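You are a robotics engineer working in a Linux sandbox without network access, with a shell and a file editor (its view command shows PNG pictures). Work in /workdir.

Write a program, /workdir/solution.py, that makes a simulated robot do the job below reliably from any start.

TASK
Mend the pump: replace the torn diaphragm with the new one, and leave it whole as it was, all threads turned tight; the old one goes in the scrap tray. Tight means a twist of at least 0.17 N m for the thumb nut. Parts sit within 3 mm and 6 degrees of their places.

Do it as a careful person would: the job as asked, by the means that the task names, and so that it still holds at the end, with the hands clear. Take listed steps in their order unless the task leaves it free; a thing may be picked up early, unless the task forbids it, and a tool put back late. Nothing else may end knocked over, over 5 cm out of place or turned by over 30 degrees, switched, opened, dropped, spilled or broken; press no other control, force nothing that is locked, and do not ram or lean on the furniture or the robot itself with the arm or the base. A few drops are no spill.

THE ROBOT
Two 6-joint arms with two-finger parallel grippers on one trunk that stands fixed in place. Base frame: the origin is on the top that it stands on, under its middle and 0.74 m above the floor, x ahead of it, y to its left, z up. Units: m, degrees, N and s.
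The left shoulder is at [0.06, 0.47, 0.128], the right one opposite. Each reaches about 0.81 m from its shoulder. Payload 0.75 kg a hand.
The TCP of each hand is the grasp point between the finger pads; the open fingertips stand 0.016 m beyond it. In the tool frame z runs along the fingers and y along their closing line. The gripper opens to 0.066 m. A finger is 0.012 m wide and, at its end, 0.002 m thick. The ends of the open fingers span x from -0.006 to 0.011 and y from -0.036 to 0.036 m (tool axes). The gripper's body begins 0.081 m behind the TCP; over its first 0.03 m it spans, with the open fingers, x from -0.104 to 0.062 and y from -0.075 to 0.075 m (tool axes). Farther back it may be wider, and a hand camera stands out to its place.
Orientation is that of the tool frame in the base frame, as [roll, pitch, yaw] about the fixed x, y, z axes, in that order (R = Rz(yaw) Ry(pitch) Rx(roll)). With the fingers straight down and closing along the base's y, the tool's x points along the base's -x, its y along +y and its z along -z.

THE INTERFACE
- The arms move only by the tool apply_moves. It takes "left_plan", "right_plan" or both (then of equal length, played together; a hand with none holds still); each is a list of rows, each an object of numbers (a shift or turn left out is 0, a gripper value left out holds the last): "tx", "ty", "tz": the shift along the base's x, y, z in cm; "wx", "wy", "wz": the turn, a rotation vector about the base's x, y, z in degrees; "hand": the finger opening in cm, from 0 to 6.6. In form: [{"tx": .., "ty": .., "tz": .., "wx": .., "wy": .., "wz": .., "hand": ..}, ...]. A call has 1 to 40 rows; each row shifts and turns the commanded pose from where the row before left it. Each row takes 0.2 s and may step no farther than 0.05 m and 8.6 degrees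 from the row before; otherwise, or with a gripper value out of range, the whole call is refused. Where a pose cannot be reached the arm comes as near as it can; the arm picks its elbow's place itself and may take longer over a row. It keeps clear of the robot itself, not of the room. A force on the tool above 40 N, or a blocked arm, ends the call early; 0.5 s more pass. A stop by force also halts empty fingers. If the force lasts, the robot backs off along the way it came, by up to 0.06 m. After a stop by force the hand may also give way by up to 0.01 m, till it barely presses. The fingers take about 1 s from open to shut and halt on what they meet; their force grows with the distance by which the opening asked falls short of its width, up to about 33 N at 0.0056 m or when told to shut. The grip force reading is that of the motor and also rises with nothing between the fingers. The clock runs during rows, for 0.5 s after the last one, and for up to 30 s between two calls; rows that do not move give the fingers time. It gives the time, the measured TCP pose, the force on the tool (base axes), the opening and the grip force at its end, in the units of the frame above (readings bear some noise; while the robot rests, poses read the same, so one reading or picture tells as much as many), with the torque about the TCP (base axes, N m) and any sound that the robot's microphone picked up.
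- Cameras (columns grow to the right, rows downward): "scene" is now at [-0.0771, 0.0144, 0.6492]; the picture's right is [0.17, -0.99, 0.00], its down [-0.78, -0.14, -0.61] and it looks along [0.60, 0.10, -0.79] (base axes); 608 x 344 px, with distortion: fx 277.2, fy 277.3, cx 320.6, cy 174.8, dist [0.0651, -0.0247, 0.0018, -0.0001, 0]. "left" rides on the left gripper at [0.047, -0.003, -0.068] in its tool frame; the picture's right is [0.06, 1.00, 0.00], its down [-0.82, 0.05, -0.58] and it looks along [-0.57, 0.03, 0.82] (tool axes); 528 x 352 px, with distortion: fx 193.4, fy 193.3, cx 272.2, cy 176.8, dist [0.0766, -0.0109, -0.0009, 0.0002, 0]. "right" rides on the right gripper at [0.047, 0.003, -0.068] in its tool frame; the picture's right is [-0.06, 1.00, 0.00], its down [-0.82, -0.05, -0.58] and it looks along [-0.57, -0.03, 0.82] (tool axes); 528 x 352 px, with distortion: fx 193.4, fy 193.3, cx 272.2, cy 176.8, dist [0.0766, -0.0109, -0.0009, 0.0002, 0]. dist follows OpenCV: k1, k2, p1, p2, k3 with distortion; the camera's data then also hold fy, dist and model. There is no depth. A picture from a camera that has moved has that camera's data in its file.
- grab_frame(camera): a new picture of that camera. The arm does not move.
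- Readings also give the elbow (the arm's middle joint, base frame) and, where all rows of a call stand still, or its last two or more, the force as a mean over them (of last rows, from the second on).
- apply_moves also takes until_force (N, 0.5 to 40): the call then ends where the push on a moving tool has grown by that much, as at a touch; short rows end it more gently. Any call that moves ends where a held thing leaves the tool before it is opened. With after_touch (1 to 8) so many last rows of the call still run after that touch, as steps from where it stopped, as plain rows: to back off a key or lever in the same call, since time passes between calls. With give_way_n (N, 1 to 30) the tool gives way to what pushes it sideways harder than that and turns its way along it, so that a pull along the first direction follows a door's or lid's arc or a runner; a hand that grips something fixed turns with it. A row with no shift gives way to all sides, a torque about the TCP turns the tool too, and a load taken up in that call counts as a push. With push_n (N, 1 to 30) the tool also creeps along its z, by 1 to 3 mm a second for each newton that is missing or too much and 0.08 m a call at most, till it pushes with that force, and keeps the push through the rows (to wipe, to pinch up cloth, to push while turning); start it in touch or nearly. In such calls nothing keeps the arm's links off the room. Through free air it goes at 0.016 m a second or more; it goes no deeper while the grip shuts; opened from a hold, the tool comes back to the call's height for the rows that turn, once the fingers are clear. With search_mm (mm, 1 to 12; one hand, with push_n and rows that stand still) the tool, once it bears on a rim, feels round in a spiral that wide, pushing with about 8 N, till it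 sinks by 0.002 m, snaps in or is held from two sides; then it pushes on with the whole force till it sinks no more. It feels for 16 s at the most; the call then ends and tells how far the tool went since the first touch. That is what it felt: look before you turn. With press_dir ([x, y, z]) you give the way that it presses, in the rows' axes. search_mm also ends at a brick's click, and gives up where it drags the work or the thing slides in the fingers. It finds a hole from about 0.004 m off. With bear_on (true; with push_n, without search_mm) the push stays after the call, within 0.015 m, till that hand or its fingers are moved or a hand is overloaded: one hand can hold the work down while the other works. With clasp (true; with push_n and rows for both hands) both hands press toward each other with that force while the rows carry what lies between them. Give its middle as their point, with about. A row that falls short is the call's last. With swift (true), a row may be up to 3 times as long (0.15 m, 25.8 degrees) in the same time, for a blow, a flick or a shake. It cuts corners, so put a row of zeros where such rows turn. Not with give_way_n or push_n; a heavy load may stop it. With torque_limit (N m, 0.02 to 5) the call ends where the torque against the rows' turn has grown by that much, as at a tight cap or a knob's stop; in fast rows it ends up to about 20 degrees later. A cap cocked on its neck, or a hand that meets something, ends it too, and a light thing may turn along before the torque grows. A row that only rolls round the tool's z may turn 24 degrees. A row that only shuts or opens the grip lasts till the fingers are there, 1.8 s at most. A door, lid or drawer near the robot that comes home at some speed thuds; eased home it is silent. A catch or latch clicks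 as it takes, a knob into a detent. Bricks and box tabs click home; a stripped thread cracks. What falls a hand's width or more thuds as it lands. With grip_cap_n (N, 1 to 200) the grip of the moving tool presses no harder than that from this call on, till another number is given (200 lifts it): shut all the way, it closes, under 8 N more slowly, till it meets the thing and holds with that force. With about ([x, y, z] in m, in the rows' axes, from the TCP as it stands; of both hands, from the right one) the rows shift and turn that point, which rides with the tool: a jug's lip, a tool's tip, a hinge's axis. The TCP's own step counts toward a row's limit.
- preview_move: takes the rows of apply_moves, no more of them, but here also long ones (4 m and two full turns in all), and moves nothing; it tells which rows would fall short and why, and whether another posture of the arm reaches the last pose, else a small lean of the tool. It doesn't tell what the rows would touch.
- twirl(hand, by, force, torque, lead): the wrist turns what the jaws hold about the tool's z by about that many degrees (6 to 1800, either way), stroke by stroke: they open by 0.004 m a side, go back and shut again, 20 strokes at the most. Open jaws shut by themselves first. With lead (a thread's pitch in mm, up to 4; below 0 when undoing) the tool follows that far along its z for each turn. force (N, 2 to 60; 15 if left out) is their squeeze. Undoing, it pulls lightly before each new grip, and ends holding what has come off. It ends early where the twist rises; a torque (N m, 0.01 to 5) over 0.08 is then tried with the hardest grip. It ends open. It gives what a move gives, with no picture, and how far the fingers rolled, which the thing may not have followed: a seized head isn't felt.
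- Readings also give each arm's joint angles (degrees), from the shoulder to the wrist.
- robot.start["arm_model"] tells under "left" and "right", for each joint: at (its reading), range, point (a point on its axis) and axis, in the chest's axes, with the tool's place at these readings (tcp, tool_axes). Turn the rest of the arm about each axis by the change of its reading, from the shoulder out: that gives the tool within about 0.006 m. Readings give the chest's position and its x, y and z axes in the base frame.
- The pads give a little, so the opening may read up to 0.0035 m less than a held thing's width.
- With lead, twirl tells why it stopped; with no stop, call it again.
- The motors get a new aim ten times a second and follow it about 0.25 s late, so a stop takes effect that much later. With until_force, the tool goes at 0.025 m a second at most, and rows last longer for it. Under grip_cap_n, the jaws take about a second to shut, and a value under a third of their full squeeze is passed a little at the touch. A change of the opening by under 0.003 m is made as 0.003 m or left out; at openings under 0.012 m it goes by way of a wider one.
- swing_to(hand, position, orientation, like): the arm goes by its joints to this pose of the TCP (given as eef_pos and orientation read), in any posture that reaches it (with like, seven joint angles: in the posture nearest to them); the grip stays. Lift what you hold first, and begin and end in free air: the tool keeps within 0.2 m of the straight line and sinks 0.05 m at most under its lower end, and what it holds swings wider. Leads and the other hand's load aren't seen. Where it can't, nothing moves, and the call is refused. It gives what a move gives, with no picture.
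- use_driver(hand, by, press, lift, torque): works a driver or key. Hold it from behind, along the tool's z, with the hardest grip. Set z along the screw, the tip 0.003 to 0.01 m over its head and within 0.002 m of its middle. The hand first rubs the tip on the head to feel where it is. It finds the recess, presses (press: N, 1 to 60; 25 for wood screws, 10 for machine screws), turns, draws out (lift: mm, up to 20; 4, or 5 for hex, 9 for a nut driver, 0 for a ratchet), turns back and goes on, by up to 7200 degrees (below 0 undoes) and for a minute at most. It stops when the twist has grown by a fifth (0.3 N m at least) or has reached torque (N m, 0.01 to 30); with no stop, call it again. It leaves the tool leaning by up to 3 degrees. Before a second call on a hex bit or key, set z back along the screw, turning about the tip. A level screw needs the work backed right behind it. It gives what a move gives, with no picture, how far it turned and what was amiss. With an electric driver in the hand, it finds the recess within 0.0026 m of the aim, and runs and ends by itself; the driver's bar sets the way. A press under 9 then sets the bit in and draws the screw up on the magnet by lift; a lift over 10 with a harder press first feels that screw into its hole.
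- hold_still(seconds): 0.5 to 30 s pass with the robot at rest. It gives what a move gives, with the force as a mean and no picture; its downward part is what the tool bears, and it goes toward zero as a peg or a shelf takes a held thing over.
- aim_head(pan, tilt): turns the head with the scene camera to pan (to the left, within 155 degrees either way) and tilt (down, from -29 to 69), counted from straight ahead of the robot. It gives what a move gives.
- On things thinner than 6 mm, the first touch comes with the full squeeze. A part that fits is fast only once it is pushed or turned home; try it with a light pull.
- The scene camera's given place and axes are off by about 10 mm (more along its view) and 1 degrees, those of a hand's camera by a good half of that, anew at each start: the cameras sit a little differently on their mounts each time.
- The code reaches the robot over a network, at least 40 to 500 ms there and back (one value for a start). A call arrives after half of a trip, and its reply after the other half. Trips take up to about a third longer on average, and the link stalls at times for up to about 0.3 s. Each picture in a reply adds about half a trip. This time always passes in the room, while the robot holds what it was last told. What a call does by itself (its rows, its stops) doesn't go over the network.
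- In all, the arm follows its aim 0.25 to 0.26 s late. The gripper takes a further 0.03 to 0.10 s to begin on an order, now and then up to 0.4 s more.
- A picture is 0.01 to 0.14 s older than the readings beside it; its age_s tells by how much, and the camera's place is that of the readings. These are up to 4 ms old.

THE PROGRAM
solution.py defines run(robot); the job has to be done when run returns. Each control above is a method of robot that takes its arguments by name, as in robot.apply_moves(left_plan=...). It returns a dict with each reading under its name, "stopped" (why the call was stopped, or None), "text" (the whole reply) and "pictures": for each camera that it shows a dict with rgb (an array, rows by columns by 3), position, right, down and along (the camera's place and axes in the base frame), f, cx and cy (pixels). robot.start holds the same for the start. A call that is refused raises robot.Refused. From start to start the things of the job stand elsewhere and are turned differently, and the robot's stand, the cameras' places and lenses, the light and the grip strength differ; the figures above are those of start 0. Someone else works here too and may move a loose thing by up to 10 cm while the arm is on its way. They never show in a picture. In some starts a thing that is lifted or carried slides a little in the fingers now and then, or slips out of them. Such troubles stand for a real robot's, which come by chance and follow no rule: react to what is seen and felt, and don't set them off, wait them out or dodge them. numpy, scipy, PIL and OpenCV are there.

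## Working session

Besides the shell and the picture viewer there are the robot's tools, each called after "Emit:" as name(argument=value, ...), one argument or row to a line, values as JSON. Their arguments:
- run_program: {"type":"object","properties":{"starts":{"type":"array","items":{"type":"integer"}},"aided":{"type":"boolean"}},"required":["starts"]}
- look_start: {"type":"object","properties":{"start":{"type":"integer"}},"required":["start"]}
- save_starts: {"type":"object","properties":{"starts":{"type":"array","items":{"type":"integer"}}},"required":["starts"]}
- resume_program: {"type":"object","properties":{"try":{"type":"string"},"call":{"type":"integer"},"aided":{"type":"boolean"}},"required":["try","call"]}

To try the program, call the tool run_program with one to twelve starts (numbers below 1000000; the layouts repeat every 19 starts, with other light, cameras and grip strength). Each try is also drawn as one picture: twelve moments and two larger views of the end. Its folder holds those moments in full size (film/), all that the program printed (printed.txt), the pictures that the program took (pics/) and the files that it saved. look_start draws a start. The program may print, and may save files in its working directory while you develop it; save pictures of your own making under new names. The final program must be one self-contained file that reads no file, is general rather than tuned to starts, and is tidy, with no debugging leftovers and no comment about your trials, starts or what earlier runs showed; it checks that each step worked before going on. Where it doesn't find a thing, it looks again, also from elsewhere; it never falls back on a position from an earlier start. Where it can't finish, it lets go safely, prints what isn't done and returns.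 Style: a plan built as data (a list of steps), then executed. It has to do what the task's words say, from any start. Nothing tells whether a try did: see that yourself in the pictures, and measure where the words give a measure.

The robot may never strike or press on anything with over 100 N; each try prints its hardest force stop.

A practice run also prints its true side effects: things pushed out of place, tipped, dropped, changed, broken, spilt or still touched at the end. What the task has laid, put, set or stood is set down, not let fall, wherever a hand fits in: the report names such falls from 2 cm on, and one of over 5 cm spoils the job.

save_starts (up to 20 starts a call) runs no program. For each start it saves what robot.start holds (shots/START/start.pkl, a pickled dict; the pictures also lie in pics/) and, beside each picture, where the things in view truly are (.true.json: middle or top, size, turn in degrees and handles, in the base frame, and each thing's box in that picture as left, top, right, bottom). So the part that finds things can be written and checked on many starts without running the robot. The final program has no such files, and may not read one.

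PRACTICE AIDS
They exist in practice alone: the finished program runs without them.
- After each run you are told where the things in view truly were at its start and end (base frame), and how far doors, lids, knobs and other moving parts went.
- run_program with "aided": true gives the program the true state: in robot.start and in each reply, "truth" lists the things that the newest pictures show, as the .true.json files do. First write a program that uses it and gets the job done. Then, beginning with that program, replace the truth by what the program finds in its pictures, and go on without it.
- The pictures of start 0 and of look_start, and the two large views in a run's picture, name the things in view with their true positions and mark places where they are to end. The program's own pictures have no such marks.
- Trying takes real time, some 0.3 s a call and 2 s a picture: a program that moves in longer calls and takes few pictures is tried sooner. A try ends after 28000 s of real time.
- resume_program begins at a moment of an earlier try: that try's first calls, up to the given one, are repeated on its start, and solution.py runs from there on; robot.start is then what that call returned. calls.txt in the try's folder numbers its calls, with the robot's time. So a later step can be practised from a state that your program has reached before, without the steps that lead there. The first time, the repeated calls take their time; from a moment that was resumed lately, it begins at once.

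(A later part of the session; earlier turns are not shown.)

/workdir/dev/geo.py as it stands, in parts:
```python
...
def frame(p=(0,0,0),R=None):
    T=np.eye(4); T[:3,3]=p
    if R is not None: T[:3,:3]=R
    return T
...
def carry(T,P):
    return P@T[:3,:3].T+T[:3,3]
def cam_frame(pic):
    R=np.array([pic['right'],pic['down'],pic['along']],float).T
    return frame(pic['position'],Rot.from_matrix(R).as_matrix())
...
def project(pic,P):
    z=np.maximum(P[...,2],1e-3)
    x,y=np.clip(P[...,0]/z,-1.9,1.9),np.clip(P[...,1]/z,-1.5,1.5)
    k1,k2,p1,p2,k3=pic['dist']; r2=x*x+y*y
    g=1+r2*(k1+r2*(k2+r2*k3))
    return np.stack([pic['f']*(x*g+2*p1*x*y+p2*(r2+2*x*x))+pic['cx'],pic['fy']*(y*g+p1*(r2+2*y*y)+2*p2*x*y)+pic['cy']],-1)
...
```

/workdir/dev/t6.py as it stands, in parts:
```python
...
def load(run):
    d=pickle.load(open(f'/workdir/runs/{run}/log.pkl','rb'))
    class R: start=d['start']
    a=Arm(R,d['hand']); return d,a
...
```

```bash
cd /workdir/dev; cat > t8.py <<'EOF'
from exp import *
import json
def true(s):
    t=json.load(open(f'/workdir/shots/{s}/pics/000_scene.true.json')); t=t if isinstance(t,list) else t.get('things',t); return {x['name']:x for x in t}
def start(s): return pickle.load(open(f'/workdir/shots/{s}/start.pkl','rb'))
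if __name__=='__main__':
  ims=[]
  for s in (3,5,8,14):
    pic=start(s)['pictures']['scene']; t=true(s)['repair leaflet']; print(t)
    T=inv(cam_frame(pic))@frame([*t['centre'][:2],0],rz(t['yaw'])); im=cv2.resize(pic['rgb'][:,:,::-1],None,fx=2.5,fy=2.5,interpolation=cv2.INTER_CUBIC)
    hx,hy,h=t['size'][0]/2,t['size'][1]/2,t['size'][2]
    for sg in (-1,1):
      for z in (0,h):
        for sy in (-1,1):
            u=(project(pic,carry(T,np.array([sg*hx,sy*hy,z])))+.5)*2.5; cv2.circle(im,tuple(u.astype(int)),4,(0,0,255) if sy<0 else (255,0,0),-1)
    ims.append(im[:600,:900] if s in (3,8) else im[:600,400:1300])
  cv2.imwrite('/tmp/m.png',np.vstack([np.hstack(ims[:2]),np.hstack(ims[2:4])]))
EOF
python3 t8.py; grep -h "truly, at the end" -r /dev/null; python3 - <<'EOF'
import json,glob
for f in sorted(glob.glob('/workdir/shots/*/pics/*.true.json')):
    for x in json.load(open(f)):
        if 'leaflet' in x['name'] or 'spare' in x['name']: print(f[15:],x['name'],x['centre'],x['size'],x['yaw'])
EOF
```

```text
{'name': 'repair leaflet', 'centre': [0.441, 0.163, 0.133], 'size': [0.42, 0.193, 0.265], 'yaw': -149.0, 'tilt': 0, 'foot_top_z': [0.0, 0.265], 'box': [84, 10, 267, 189]}
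{'name': 'repair leaflet', 'centre': [0.432, 0.177, 0.133], 'size': [0.42, 0.193, 0.265], 'yaw': -137.0, 'tilt': 0, 'foot_top_z': [0.0, 0.265], 'box': [234, -6, 368, 146]}
{'name': 'repair leaflet', 'centre': [0.509, 0.125, 0.133], 'size': [0.42, 0.193, 0.265], 'yaw': -118.0, 'tilt': 0, 'foot_top_z': [0.0, 0.265], 'box': [-3, -8, 224, 144]}
{'name': 'repair leaflet', 'centre': [0.435, 0.112, 0.133], 'size': [0.42, 0.193, 0.265], 'yaw': -139.0, 'tilt': 0, 'foot_top_z': [0.0, 0.265], 'box': [210, -17, 339, 150]}Traceback (most recent call last):
  File "<stdin>", line 4, in <module>
TypeError: string indices must be integers, not 'str'
```

View /tmp/m.png

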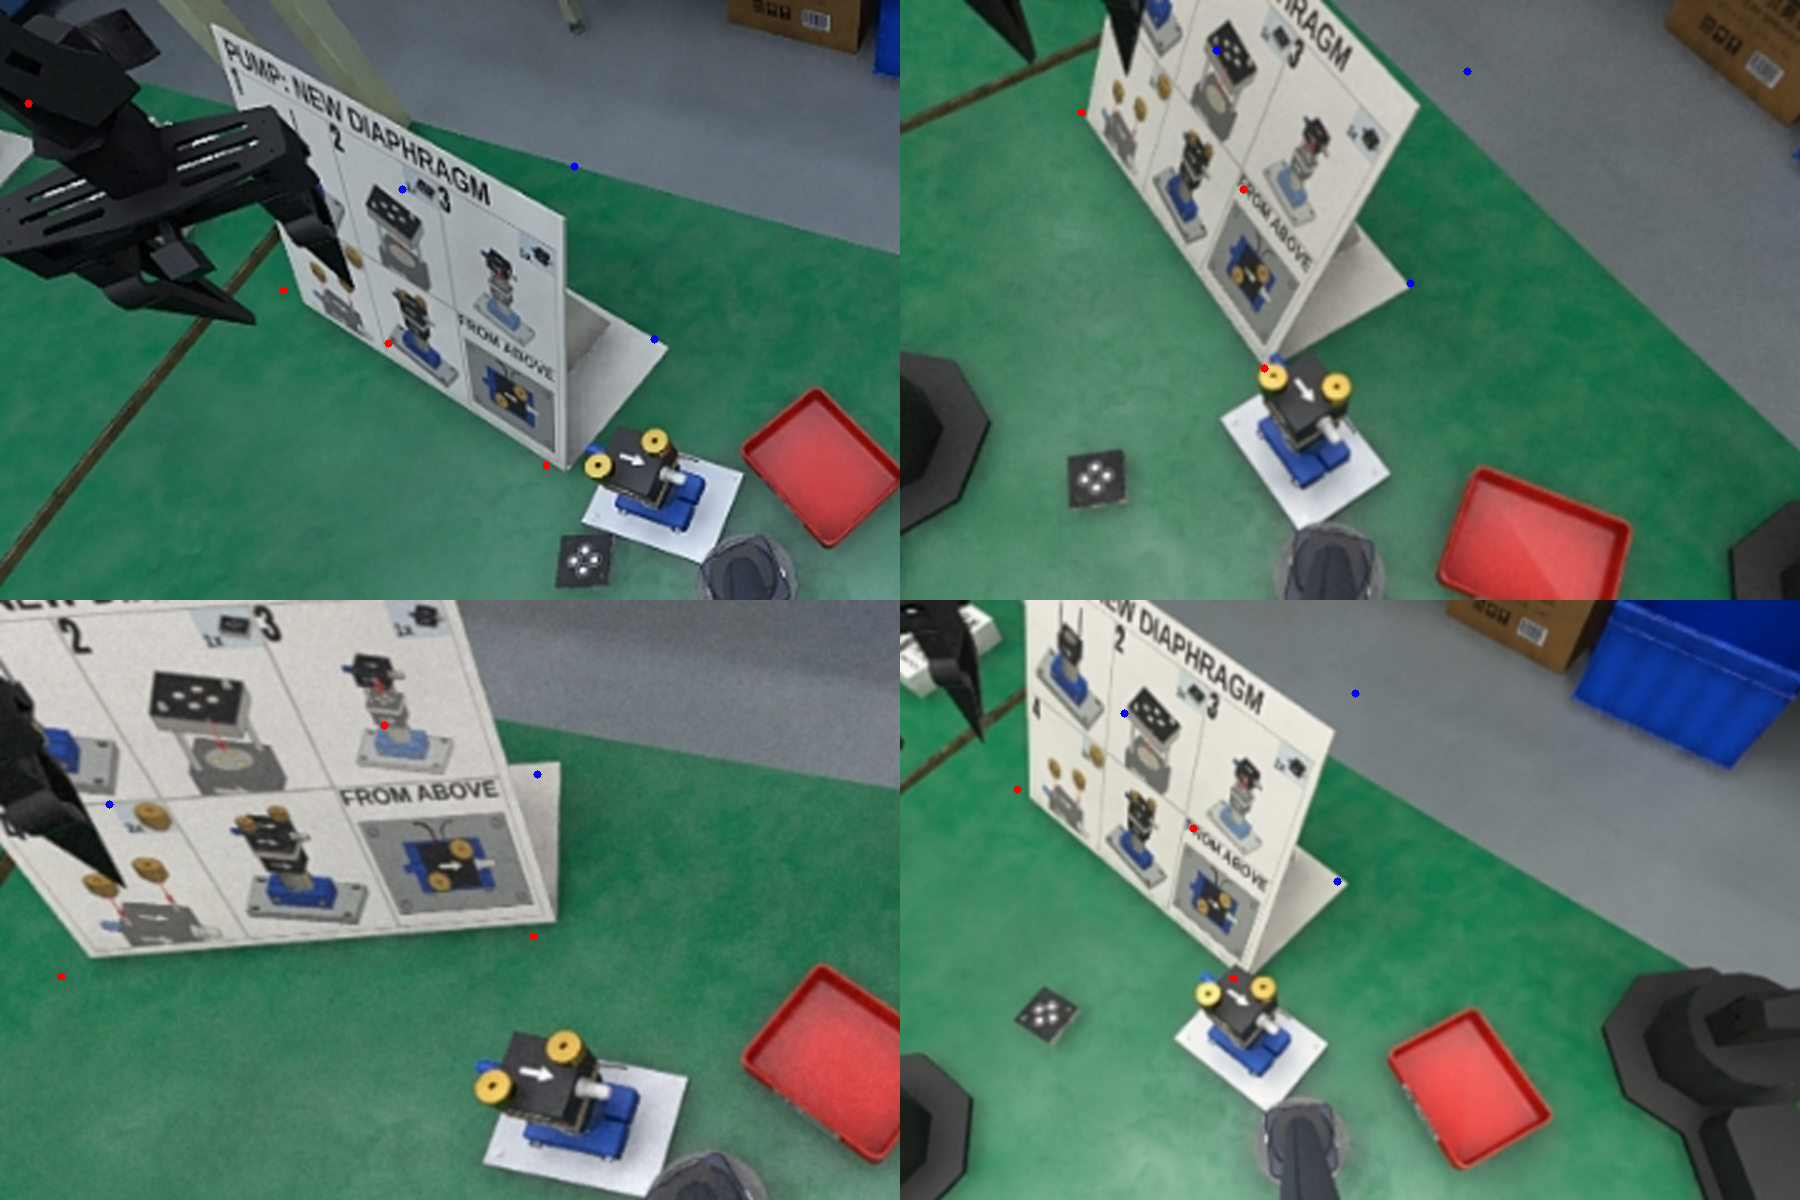

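```bash
cd /workdir; ls; ls dev runs; wc -l dev/*.py; cat dev/geo.py dev/kin.py
```

```text
dev
mont.py
pics
runs
shots
solution.py
start0
dev:
__pycache__
arm.py
ba1.pkl
ba1.py
devlib.py
exp.py
geo.py
kin.py
parts.py
t1.pkl
t1.py
t2.py
t3.py
t4.pkl
t4.py
t5.pkl
t5.py
t6.py
t7.py
t8.py
track.py
zoom.py

runs:
002_start3
003_start3
004_start0
005_start0
005_start12
005_start16
006_start11
006_start12
006_start15
006_start16
006_start18
007_start0
008_start0
009_start0
010_start0
011_start0
012_start0
013_start0
014_start0
015_start0
016_start0
017_start0
018_start0
019_start0
020_start0
021_start0
022_start0
023_start7
024_start7
  147 dev/arm.py
   50 dev/ba1.py
   28 dev/devlib.py
   57 dev/exp.py
   31 dev/geo.py
   26 dev/kin.py
   21 dev/parts.py
   33 dev/t1.py
   22 dev/t2.py
   20 dev/t3.py
   39 dev/t4.py
   43 dev/t5.py
   24 dev/t6.py
   12 dev/t7.py
   17 dev/t8.py
  139 dev/track.py
   13 dev/zoom.py
  722 total
import numpy as np, cv2
from scipy.spatial.transform import Rotation as Rot
def frame(p=(0,0,0),R=None):
    T=np.eye(4); T[:3,3]=p
    if R is not None: T[:3,:3]=R
    return T
def rz(deg):
    c,s=np.cos(np.radians(deg)),np.sin(np.radians(deg)); return np.array([[c,-s,0],[s,c,0],[0,0,1.]])
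def inv(T):
    return frame(-T[:3,:3].T@T[:3,3],T[:3,:3].T)
def twist(x):
    return frame(x[:3],cv2.Rodrigues(np.asarray(x[3:6],float))[0])
def untwist(T):
    return np.r_[T[:3,3],Rot.from_matrix(T[:3,:3]).as_rotvec()]
def carry(T,P):
    return P@T[:3,:3].T+T[:3,3]
def cam_frame(pic):
    R=np.array([pic['right'],pic['down'],pic['along']],float).T
    return frame(pic['position'],Rot.from_matrix(R).as_matrix())
def tool_frame(r,h):
    return frame(r[h+'_eef_pos'],Rot.from_euler('xyz',r[h+'_orientation'],degrees=True).as_matrix())
def project(pic,P):
    z=np.maximum(P[...,2],1e-3)
    x,y=np.clip(P[...,0]/z,-1.9,1.9),np.clip(P[...,1]/z,-1.5,1.5)
    k1,k2,p1,p2,k3=pic['dist']; r2=x*x+y*y
    g=1+r2*(k1+r2*(k2+r2*k3))
    return np.stack([pic['f']*(x*g+2*p1*x*y+p2*(r2+2*x*x))+pic['cx'],pic['fy']*(y*g+p1*(r2+2*y*y)+2*p2*x*y)+pic['cy']],-1)
def rays(pic,uv):
    K=np.array([[pic['f'],0,pic['cx']],[0,pic['fy'],pic['cy']],[0,0,1.]])
    n=cv2.undistortPoints(np.asarray(uv,float).reshape(-1,1,2),K,np.asarray(pic['dist'],float)).reshape(-1,2)
    return np.c_[n,np.ones(len(n))]
from geo import *
JOINTS=[0,1,3,4,5,6]
class Chain:
    def __init__(self,start,hand):
        m=start['arm_model'][hand]; chest=frame(start['chest position'],np.array(start['chest axes']).T)
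        self.q0=np.radians(m['at'])[JOINTS]; self.range=np.radians(m['range'])[JOINTS]
        self.points=carry(chest,np.array(m['point'])[JOINTS])
        ax=np.array(m['axis'])[JOINTS]@chest[:3,:3].T; self.axes=ax/np.linalg.norm(ax,axis=1)[:,None]
        self.tool0=chest@frame(m['tcp'],Rot.from_matrix(np.array(m['tool_axes']).T).as_matrix())
    def links(self,q):
        T=np.eye(4); pts=[]; axes=[]
        for p,a,d in zip(self.points,self.axes,q-self.q0):
            pts.append(carry(T,p)); axes.append(T[:3,:3]@a)
            R=cv2.Rodrigues(a*d)[0]; T=T@frame(p-R@p,R)
        return T@self.tool0,np.array(pts),np.array(axes)
    def fk(self,q): return self.links(q)[0]
    def jac(self,q):
        T,p,a=self.links(q); return T,np.vstack([np.cross(a,T[:3,3]-p).T,a.T])
    def ik(self,T,q):
        q=np.array(q,float)
        for _ in range(30):
            A,J=self.jac(q); e=np.r_[T[:3,3]-A[:3,3],Rot.from_matrix(T[:3,:3]@A[:3,:3].T).as_rotvec()]
            dq=np.linalg.solve(J.T@J+1e-6*np.eye(6),J.T@e); q+=dq*min(1,0.4/(np.abs(dq).max()+1e-12))
            if np.abs(dq).max()<1e-6: break
        return q
def joints(r,h): return np.radians(r[h+'_joint angles'])[JOINTS]
```

```bash
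cd /workdir; cat dev/track.py dev/parts.py
```

```text
from geo import *
from scipy.spatial import cKDTree
EYE3=np.eye(3)
class Shape:
    """Boxes, cylinders and flat marks with the edge points a camera may see on them."""
    def __init__(self):
        self.boxes,self.cyls,self.rows,self.sides=[],[],[],[]
        self.names=[]
    def _edge(self,name,p,t,n1,n2,round_=0.0,crease=True):
        n=len(p); self.names.append(name)
        self.rows.append(np.c_[p,np.broadcast_to(t,(n,3)),np.broadcast_to(n1,(n,3)),np.broadcast_to(n2,(n,3)),np.full(n,round_),np.full(n,float(crease)),np.full(n,len(self.names)-1)])
        self._table=None
    def box(self,name,hx,hy,z0,z1,round_=0.0,counts=(14,14,5),use='tbv',crease='tbv',at=(0,0)):
        c=np.array([at[0],at[1],(z0+z1)/2]); h=np.array([hx,hy,(z1-z0)/2])
        self.boxes.append((c,h))
        for a in range(3):
            b,d=(a+1)%3,(a+2)%3
            u=(np.arange(counts[a])+1)/(counts[a]+1)*2-1
            for sb in (-1,1):
                for sd in (-1,1):
                    n1,n2=sb*EYE3[b],sd*EYE3[d]
                    kind='v' if a==2 else 't' if (n1+n2)[2]>0 else 'b'
                    if kind in use:
                        p=c+n1*(h[b]-round_)+n2*(h[d]-round_)+u[:,None]*EYE3[a]*h[a]
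                        self._edge(name+kind,p,EYE3[a],n1,n2,round_,kind in crease)
        return self
    def ring(self,name,c,r,normal,count,wall=0):
        a=np.arange(count)*2*np.pi/count; k=int(np.argmax(np.abs(normal)))
        u,v=EYE3[(k+1)%3],EYE3[(k+2)%3]
        out=np.cos(a)[:,None]*u+np.sin(a)[:,None]*v
        self._edge(name,np.asarray(c)+r*out,np.cross(EYE3[k],out),normal,out if wall else normal)
        return self
    def cyl(self,name,c,r,half,axis=2,count=32,side=4,use='tbv'):
        c=np.array(c,float); e=EYE3[axis]
        self.cyls.append((c,r,half,axis))
        if 't' in use: self.ring(name+'t',c+e*half,r,e,count,1)
        if 'b' in use: self.ring(name+'b',c-e*half,r,-e,count,1)
        if 'v' in use:
            self.names+= [name+'v']*2; self.sides.append((c,r,half,axis,side,len(self.names)-2))
        return self
    def line(self,name,a,b,normal,count):
        a,b=np.array(a,float),np.array(b,float); u=(np.arange(count)+1)/(count+1)
        self._edge(name,a+u[:,None]*(b-a),(b-a)/np.linalg.norm(b-a),normal,normal)
        return self
    def outline(self,eye):
        if self._table is None: self._table=np.vstack(self.rows)
        A=self._table; p,t,n1,n2,rd=A[:,:3],A[:,3:6],A[:,6:9],A[:,9:12],A[:,12:13]
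        v=eye-p; v/=np.linalg.norm(v,axis=1)[:,None]
        f1,f2=(v*n1).sum(1)>0,(v*n2).sum(1)>0
        m=np.cross(t,v); m/=np.linalg.norm(m,axis=1)[:,None]+1e-9
        m*=np.where((m*(n1+n2)).sum(1)<0,-1,1)[:,None]
        both=f1&f2
        P=[p+rd*np.where(both[:,None],(n1+n2)*0.707,m)]; T=[t]; ok=[(f1^f2)|(both&(A[:,13]>0))]; ids=[A[:,14].astype(int)]
        for c,r,half,axis,n,i in self.sides:
            e=EYE3[axis]; w=(eye-c)*(1-e); d=np.linalg.norm(w)+1e-9; w/=d
            co=min(r/d,1); u=((np.arange(n)+1)/(n+1)*2-1)[:,None]*half*e
            for k,s in enumerate((-1,1)):
                P.append(c+r*(co*w+s*np.sqrt(1-co*co)*np.cross(e,w))+u); T.append(np.tile(e,(n,1)))
                ok.append(np.full(n,d>1.5*r)); ids.append(np.full(n,i+k))
        return np.vstack(P),np.vstack(T),np.concatenate(ok),np.concatenate(ids)
    def hides(self,eye,P,grow=-0.0004):
        """Which of the points lie behind or in this shape, seen from the eye."""
        d=P-eye; d=np.where(np.abs(d)<1e-9,1e-9,d); hid=np.zeros(len(P),bool)
        end=1-0.0012/np.linalg.norm(d,axis=1)
        for c,h in self.boxes:
            a,b=(c-h-grow-eye)/d,(c+h+grow-eye)/d
            t0,t1=np.minimum(a,b).max(1),np.maximum(a,b).min(1)
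            hid|=(t0<t1)&(t0<end)&(t1>0)
        for c,r,half,k in self.cyls:
            flat=1-EYE3[k]; o=eye-c
            A,B,C=(d*d)@flat,d@(o*flat),(o*o)@flat-(r+grow)**2
            D=B*B-A*C; s=np.sqrt(np.maximum(D,0))
            a,b=(-half-grow-o[k])/d[:,k],(half+grow-o[k])/d[:,k]
            t0,t1=np.maximum((-B-s)/A,np.minimum(a,b)),np.minimum((-B+s)/A,np.maximum(a,b))
            hid|=(D>0)&(t0<t1)&(t0<end)&(t1>0)
        return hid

def edge_offsets(img,uv,nrm,reach):
    s=np.arange(-reach-1.5,reach+1.51,0.5); tan=nrm[:,::-1]*[1,-1]
    prof=0
    for k in (-1,0,1):
        q=((uv+k*tan)[:,None]+s[None,:,None]*nrm[:,None]).astype(np.float32)
        prof=prof+cv2.remap(img,q[...,0],q[...,1],cv2.INTER_CUBIC,borderMode=cv2.BORDER_REPLICATE)/3
    g=np.linalg.norm(prof[:,2:]-prof[:,:-2],axis=2); s=s[1:-1]
    peak=np.zeros_like(g,bool); peak[:,1:-1]=(g[:,1:-1]>=g[:,:-2])&(g[:,1:-1]>g[:,2:])
    score=np.where(peak,np.sqrt(g)*np.exp(-0.5*(s/(0.8*reach))**2),0)
    j=np.clip(score.argmax(1),1,len(s)-2); i=np.arange(len(uv))
    a,b,c=g[i,j-1],g[i,j],g[i,j+1]
    off=s[j]+0.5*np.clip(0.5*(a-c)/np.minimum(a-2*b+c,-1e-6),-1,1)
    bright=np.sign((prof[i,j+2]-prof[i,j]).sum(1))
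    return off,np.where(score.max(1)>0,b,0),bright

def samples(pic,shape,T,others=(),mask=None,apart=2.5):
    """Visible edge points of a shape at pose T (camera frame)."""
    eye=inv(T)[:3,3]
    P,t,ok,ids=shape.outline(eye)
    C=carry(T,P); uv=project(pic,C); H,W=pic['rgb'].shape[:2]
    ok&=(C[:,2]>0.015)&(uv[:,0]>3)&(uv[:,0]<W-4)&(uv[:,1]>3)&(uv[:,1]<H-4)
    idx=np.flatnonzero(ok)
    idx=idx[~shape.hides(eye,P[idx])]
    for o,To in others:
        Ti=inv(To); idx=idx[~o.hides(Ti[:3,3],carry(Ti,C[idx]),0.0005)]
    if mask is not None:
        idx=idx[mask[uv[idx,1].round().astype(int),uv[idx,0].round().astype(int)]==0]
    d=project(pic,carry(T,P[idx]+1e-4*t[idx]))-uv[idx]
    ln=np.linalg.norm(d,axis=1); good=ln>0.25e-4*pic['f']/C[idx,2]
    idx,d=idx[good],d[good]/ln[good,None]
    return idx,P[idx],uv[idx],d[:,::-1]*[1,-1],ids[idx]

def prep(pic):
    if 'img' not in pic:
        pic['img']=cv2.GaussianBlur(pic['rgb'].astype(np.float32),(0,0),0.6)
    return pic['img']

def fit(pic,shape,T,others=(),mask=None,reaches=(6,4,3,2,1.5,1.5),sigma=(0.01,0.1)):
    img=prep(pic); T0=T; W0=np.repeat(1/np.square(sigma),3)
    for reach in reaches:
        idx,P,uv,nrm,ids=samples(pic,shape,T,others,mask)
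        if len(idx)<8: return T,0,None
        off,g,br=edge_offsets(img,uv,nrm,reach)
        J=np.stack([((project(pic,carry(T@twist(e*1e-4),P))-uv)*nrm).sum(1)*1e4 for e in np.eye(6)],1)
        w0=np.clip((g-2)/10,0,1); x=np.zeros(6); x0=untwist(inv(T0)@T)
        for c in (1.5,0.8,0.5,0.5):
            r=off-J@x; w=w0/(1+(r/max(c*reach*0.6,0.4))**2)**2
            Hs=J.T@(J*w[:,None])
            x=np.linalg.solve(Hs+np.diag(W0),J.T@(w*off)-W0*x0)
        T=T@twist(x)
    r=off-J@x
    return T,np.mean((np.abs(r)<0.8)&(g>4)),dict(idx=idx,uv=uv,nrm=nrm,r=r,g=g,ids=ids,w=w,off=off,H=Hs,br=br)

def draw(pic,infos,s=3,box=None,gamma=0.8):
    im=(255*(pic['rgb'][:,:,::-1]/255.)**gamma).astype(np.uint8)
    im=cv2.resize(im,None,fx=s,fy=s,interpolation=cv2.INTER_CUBIC)
    for I in infos:
        if I is None: continue
        for u,r,g in zip(I['uv'],I['r'],I['g']):
            cv2.circle(im,tuple(((u+.5)*s).astype(int)),1,(255,0,255) if abs(r)<.8 and g>4 else (0,0,255) if g>4 else (255,255,0),-1)
    if box: im=im[box[1]*s:box[3]*s,box[0]*s:box[2]*s]
    return im
from track import *
UP=EYE3[2]; STUD=.0185
def nut_shape():
    return Shape().cyl('disc',(0,0,.01125),.012,.00525).cyl('boss',(0,0,.003),.006,.003,use='v',side=2).ring('hole',(0,0,.0165),.0026,UP,12)
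def diaphragm_shape():
    S=Shape().box('skin',.027,.027,.0107,.012,use='tb',crease='b',counts=(14,14,1)).box('plate',.027,.027,0,.0107,use='bv',crease='',counts=(10,10,2))
    for x,y in ((1,0),(-1,0),(0,1),(0,-1)): S.ring('disc',(x*.0107,y*.0107,.012),.004,UP,12)
    return S
def head_shape():
    S=Shape().box('head',.027,.027,0,.028,counts=(14,14,7),crease='t')
    arrow=[(-.0122,.002),(.0025,.002),(.0025,.0057),(.0128,0)]
    for s in (-1,1):
        S.cyl('port',(s*.038,0,.014),.006,.011,0,use='').ring('hole',(s*STUD,s*STUD,.028),.0033,UP,12)
        for (a,b),n in zip(zip(arrow,arrow[1:]),(6,1,4)): S.line('arrow',(a[0],s*a[1],.028),(b[0],s*b[1],.028),UP,n)
    return S.line('arrow',(-.0122,-.002,.028),(-.0122,.002,.028),UP,2)
def stand_shape():
    S=Shape().box('plate',.0745,.0545,0,.012,.001,(30,22,2),use='tb').box('clamp',.04,.0295,.012,.036,.002,(16,12,4),crease='b')
    S.cyl('motor',(0,0,.055),.017,.019,use='v',side=8).box('body',.024,.024,.074,.098,.0015,(12,12,5),crease='')
    for s in (-1,1): S.cyl('stud',(s*STUD,s*STUD,.123),.0025,.025,use='v',side=12)
    return S
NUT,DIA,HEAD,STAND=nut_shape(),diaphragm_shape(),head_shape(),stand_shape()
```

```bash
cd /workdir; cat dev/arm.py
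```

```text
from kin import *
from track import *
from scipy.optimize import least_squares
PLAY=np.radians([0.15,0.90,0.47,0.11,0.15,0.10])
def down(yaw,tilt=0):
    return rz(yaw)@cv2.Rodrigues(np.array([0,-np.radians(tilt),0]))[0]@np.diag([-1.,1,-1])
def rotvec(R): return Rot.from_matrix(R).as_rotvec()
def between(A,B,u):
    return frame(A[:3,3]+u*(B[:3,3]-A[:3,3]),cv2.Rodrigues(u*rotvec(B[:3,:3]@A[:3,:3].T))[0]@A[:3,:3])
def apart(A,B): return np.r_[A[:3,3]-B[:3,3],rotvec(A[:3,:3]@B[:3,:3].T)]
def shifted(T,dx=0,dy=0,dz=0): return frame(T[:3,3]+[dx,dy,dz],T[:3,:3])
def finger_points(gap,s):
    y=s*gap/2
    return np.array([(.0088,y,.016),(-.00105,y,.016),(-.02317,y+s*.00619,-.045),(.00883,y+s*.0017,.016),(.01704,y+s*.0199,-.025)])
def fingers(gap):
    S=Shape(); n=np.array([1,0,-1.])
    for s in (-1,1):
        p=finger_points(gap,s)
        S.line('tip',p[0],p[1],n,8).line('far',p[1],p[2],n,40).line('ridge',p[3],p[4],n,30)
    return S
class Arm:
    def __init__(self,robot,hand):
        self.robot,self.hand=robot,hand; st=robot.start
        self.chain=Chain(st,hand); self.dq=np.zeros(6); self.dc=np.zeros(6)
        self.mount0=frame([0.047,-0.003 if hand=='left' else 0.003,-0.068],Rot.from_euler('xyz',[-35.15,0,86.6 if hand=='left' else 93.4],degrees=True).as_matrix())
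        self.read(st); self.qc=self.q.copy(); self.log=[]; self.way=np.zeros(6); self.trace=[]
        self.s=np.r_[np.radians([0,-1,-.25,0,0,0]),PLAY]; self.P=np.diag(np.r_[np.radians([.1,.3,.3,.15,.15,.1]),np.radians([.03,.1,.07,.03,.03,.03])]**2)
    def read(self,r):
        h=self.hand; q=joints(r,h); self.reply=r
        self.q=(q+self.chain.ik(tool_frame(r,h),q))/2
        self.gap=r[h+'_finger_gap']; self.force=np.array(r[h+'_force']); self.torque=np.array(r[h+'_torque'])
    @property
    def pose(self): return self.chain.fk(self.q+self.dq)
    @property
    def mount(self): return self.mount0@twist(self.dc)
    @property
    def cam(self): return self.pose@self.mount
    def command(self,qc):
        T=self.chain.fk(qc); like=np.insert(np.degrees(qc),2,0)
        r=self.robot.swing_to(hand=self.hand,position=T[:3,3].tolist(),orientation=Rot.from_matrix(T[:3,:3]).as_euler('xyz',degrees=True).tolist(),like=like.tolist())
        self.read(r); self.qc=np.array(qc); self.way[:]=0
    def rebase(self): self.command(self.q+self.s[:6])
    def rows(self,commands):
        rows=[]; T=self.chain.fk(self.qc)
        for qc in commands:
            N=self.chain.fk(qc); e=apart(N,T); T=N; self.qc=qc
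            rows.append(dict(zip(('tx','ty','tz','wx','wy','wz'),np.r_[e[:3]*100,np.degrees(e[3:])].tolist())))
        return rows
    def play(self,rows,**kw):
        r=self.robot.apply_moves(**{self.hand+'_plan':rows},**kw); self.read(r); return r
    def centre(self,grip=None,still=0,**kw):
        rows=self.rows([self.q+self.s[:6]])+[{'tx':0.0} for _ in range(still)]; self.way[:]=0
        if grip is not None:
            for r in rows: r['hand']=grip*100
        return self.play(rows,**kw)
    def send(self,path,grip=None,still=1,learn=True,slack=1.0,**kw):
        way=np.zeros(6); before=self.q; ref=self.q.copy(); off=self.qc-self.q-self.s[:6]; cmds=[]
        for q in path:
            d=q-ref; moving=np.abs(d)>np.radians(0.025)
            way=np.where(moving,np.sign(d),way); ref=np.where(moving,q,ref)
            off=np.where(moving,way*self.s[6:]*slack,off); cmds.append(ref+off+self.s[:6])
        rows=self.rows(cmds)+[{'tx':0.0} for _ in range(still)]
        if grip is not None:
            for r in rows: r['hand']=grip*100
        r=self.play(rows,**kw)
        self.way=np.where(way!=0,way,self.way)
        if learn and not r['stopped'] and len(path): self.learn(before,way)
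        self.trace.append(dict(q=self.q.copy(),qc=self.qc.copy(),before=before,goal=ref,way=way,s=self.s.copy(),F=self.force,M=self.torque,learn=learn,gap=self.gap))
        return r
    def learn(self,before,way):
        far=np.abs(self.q-before).max()
        self.P+=np.diag(np.r_[.0003+min(far,.5)*np.array([.008,.02,.015,.012,.012,.006]),(.005+.15*min(far,1))*PLAY]**2)
        o=self.qc-self.q
        for j in np.flatnonzero(way):
            h=np.r_[np.eye(6)[j],way[j]*np.eye(6)[j]]; r=o[j]-h@self.s
            if abs(self.q[j]-before[j])>np.radians(.08) or r*way[j]>0:
                k=self.P@h/(h@self.P@h+np.radians(.05)**2); self.s+=k*r; self.P-=np.outer(k,h@self.P)
        self.s[6:]=np.clip(self.s[6:],.5*PLAY,1.6*PLAY)
    def line(self,T,step=0.03,turn=6.5):
        A=self.pose; e=apart(T,A); n=int(max(1,np.ceil(np.linalg.norm(e[:3])/step),np.ceil(np.degrees(np.linalg.norm(e[3:]))/turn)))
        q=self.q+self.dq; path=[]
        for k in range(n):
            q=self.chain.ik(between(A,T,(k+1)/n),q); path.append(q-self.dq)
        return path
    def move(self,T,step=0.03,**kw): return self.send(self.line(T,step),**kw)
    def miss(self,T): return apart(self.pose,T)*np.r_[[1e3]*3,[57.3]*3]
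    def nudge(self,T,tol,**kw):
        A,J=self.chain.jac(self.q+self.dq); e=apart(T,A)/tol; J=J/tol[:,None]; best=None
        for fixed in ((),(1,),(2,),(1,2)):
            free=[j for j in range(6) if j not in fixed]; d=np.zeros(6)
            d[free]=np.linalg.lstsq(J[:,free],e,rcond=None)[0]
            cost=np.sum((J@d-e)**2)+sum(np.sum((J[:,j]*np.radians(.12 if d[j]*self.way[j]<=0 else .05))**2) for j in (1,2) if j in free)
            if best is None or cost<best[0]: best=(cost,d)
        return self.send([self.q+best[1]],still=2,**kw)
    def settle(self,T,xy=.0004,z=.001,rot=.3,tries=6):
        tol=np.r_[xy,xy,z,[np.radians(rot)]*3]
        for k in range(tries):
            if np.linalg.norm(apart(T,self.pose)/tol)<1.4: break
            self.nudge(T,tol)
        return k
    def shot(self,tag=''):
        r=self.robot.grab_frame(camera=self.hand); pic=r['pictures'][self.hand]
        self.log.append(dict(tag=tag,pic=dict(pic),q=self.q.copy(),gap=self.gap,dq=self.dq.copy(),dc=self.dc.copy(),hand=self.hand,truth=r.get('truth')))
        return pic
    def mask(self,pic,margin=3):
        H,W=pic['rgb'].shape[:2]; m=np.zeros((H,W),np.uint8); Ti=inv(self.mount)
        for s in (-1,1):
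            a,b,c,r,d=project(pic,carry(Ti,finger_points(self.gap,s))); side=0 if s<0 else W
            c=b+(c-b)*(H-b[1])/(c[1]-b[1]); k=r+(d-r)*min(35/max(d[1]-r[1],1),3)
            cv2.fillPoly(m,[np.array([r,a,b,c,(side,H),(side,k[1]-8),k]).round().astype(np.int32)],1)
        return cv2.dilate(m,np.ones((2*margin+1,2*margin+1),np.uint8))

class Calib:
    def __init__(self,arm,pump):
        self.arm=arm; self.p0=np.array(pump); self.x=np.zeros(15); self.views=[]; self.fing=[]
        self.sig=np.r_[.015,.012,.012,.04,.04,.04,[.005]*3,[.008]*3,.0005,.0005,.005]
    def pump(self,x=None):
        p=self.p0+(self.x if x is None else x)[12:]; return frame([p[0],p[1],0],rz(np.degrees(p[2])))
    def cam(self,x,q): return self.arm.chain.fk(q+x[:6])@self.arm.mount0@twist(x[6:12])
    def solve(self):
        a=self.arm
        def res(x):
            o=[x/self.sig]
            for T,L in self.fing: o.append(L@untwist(inv(T)@inv(a.mount0@twist(x[6:12]))))
            for q,T,L in self.views: o.append(L@untwist(inv(T)@inv(self.cam(x,q))@self.pump(x)))
            return np.concatenate(o)
        r=least_squares(res,self.x,x_scale=self.sig); self.x=r.x; self.cov=np.linalg.inv(r.jac.T@r.jac); a.dq,a.dc=self.x[:6],self.x[6:12]
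    def see_fingers(self,pic):
        a=self.arm; rng=np.random.default_rng(0); best=None; S=fingers(a.gap)
        for j in range(40):
            T,q,I=fit(pic,S,inv(a.mount@twist(np.r_[rng.normal(size=3)*.004*(j>0),0,0,0])),reaches=(12,8,6,4,3,2,1.5),sigma=(.01,.005))
            if best is None or q>best[1]: best=(T,q,I)
            if q>.9: break
        T,q,I=best; self.fing.append((T,np.linalg.cholesky(I['H']+np.eye(6)).T)); self.solve(); return q
    def see_pump(self,pic,S,need=.7):
        a=self.arm; rng=np.random.default_rng(0); best=None; m=a.mask(pic)
        for j in range(40):
            x=rng.multivariate_normal(self.x,self.cov*2) if j else self.x
            T,q,I=fit(pic,S,inv(self.cam(x,a.q))@self.pump(x),mask=m,reaches=(10,8,6,4,3,2,1.5,1.5) if len(self.views)<2 else (4,3,2,1.5,1.5))
            if best is None or q>best[1]: best=(T,q,I)
            if q>need: break
        T,q,I=best
        if q>need-.1:
            r=(inv(T)@inv(a.mount))[:3,3]; B=np.eye(6); B[:3,3:]=np.cross(np.eye(3),r).T*-1
            C=np.linalg.inv(I['H']+np.eye(6))+B@np.diag(np.r_[[.0004]*3,[.0015]*3]**2)@B.T
            self.views.append((a.q.copy(),T,np.linalg.cholesky(np.linalg.inv(C)).T)); self.solve()
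        return best
```

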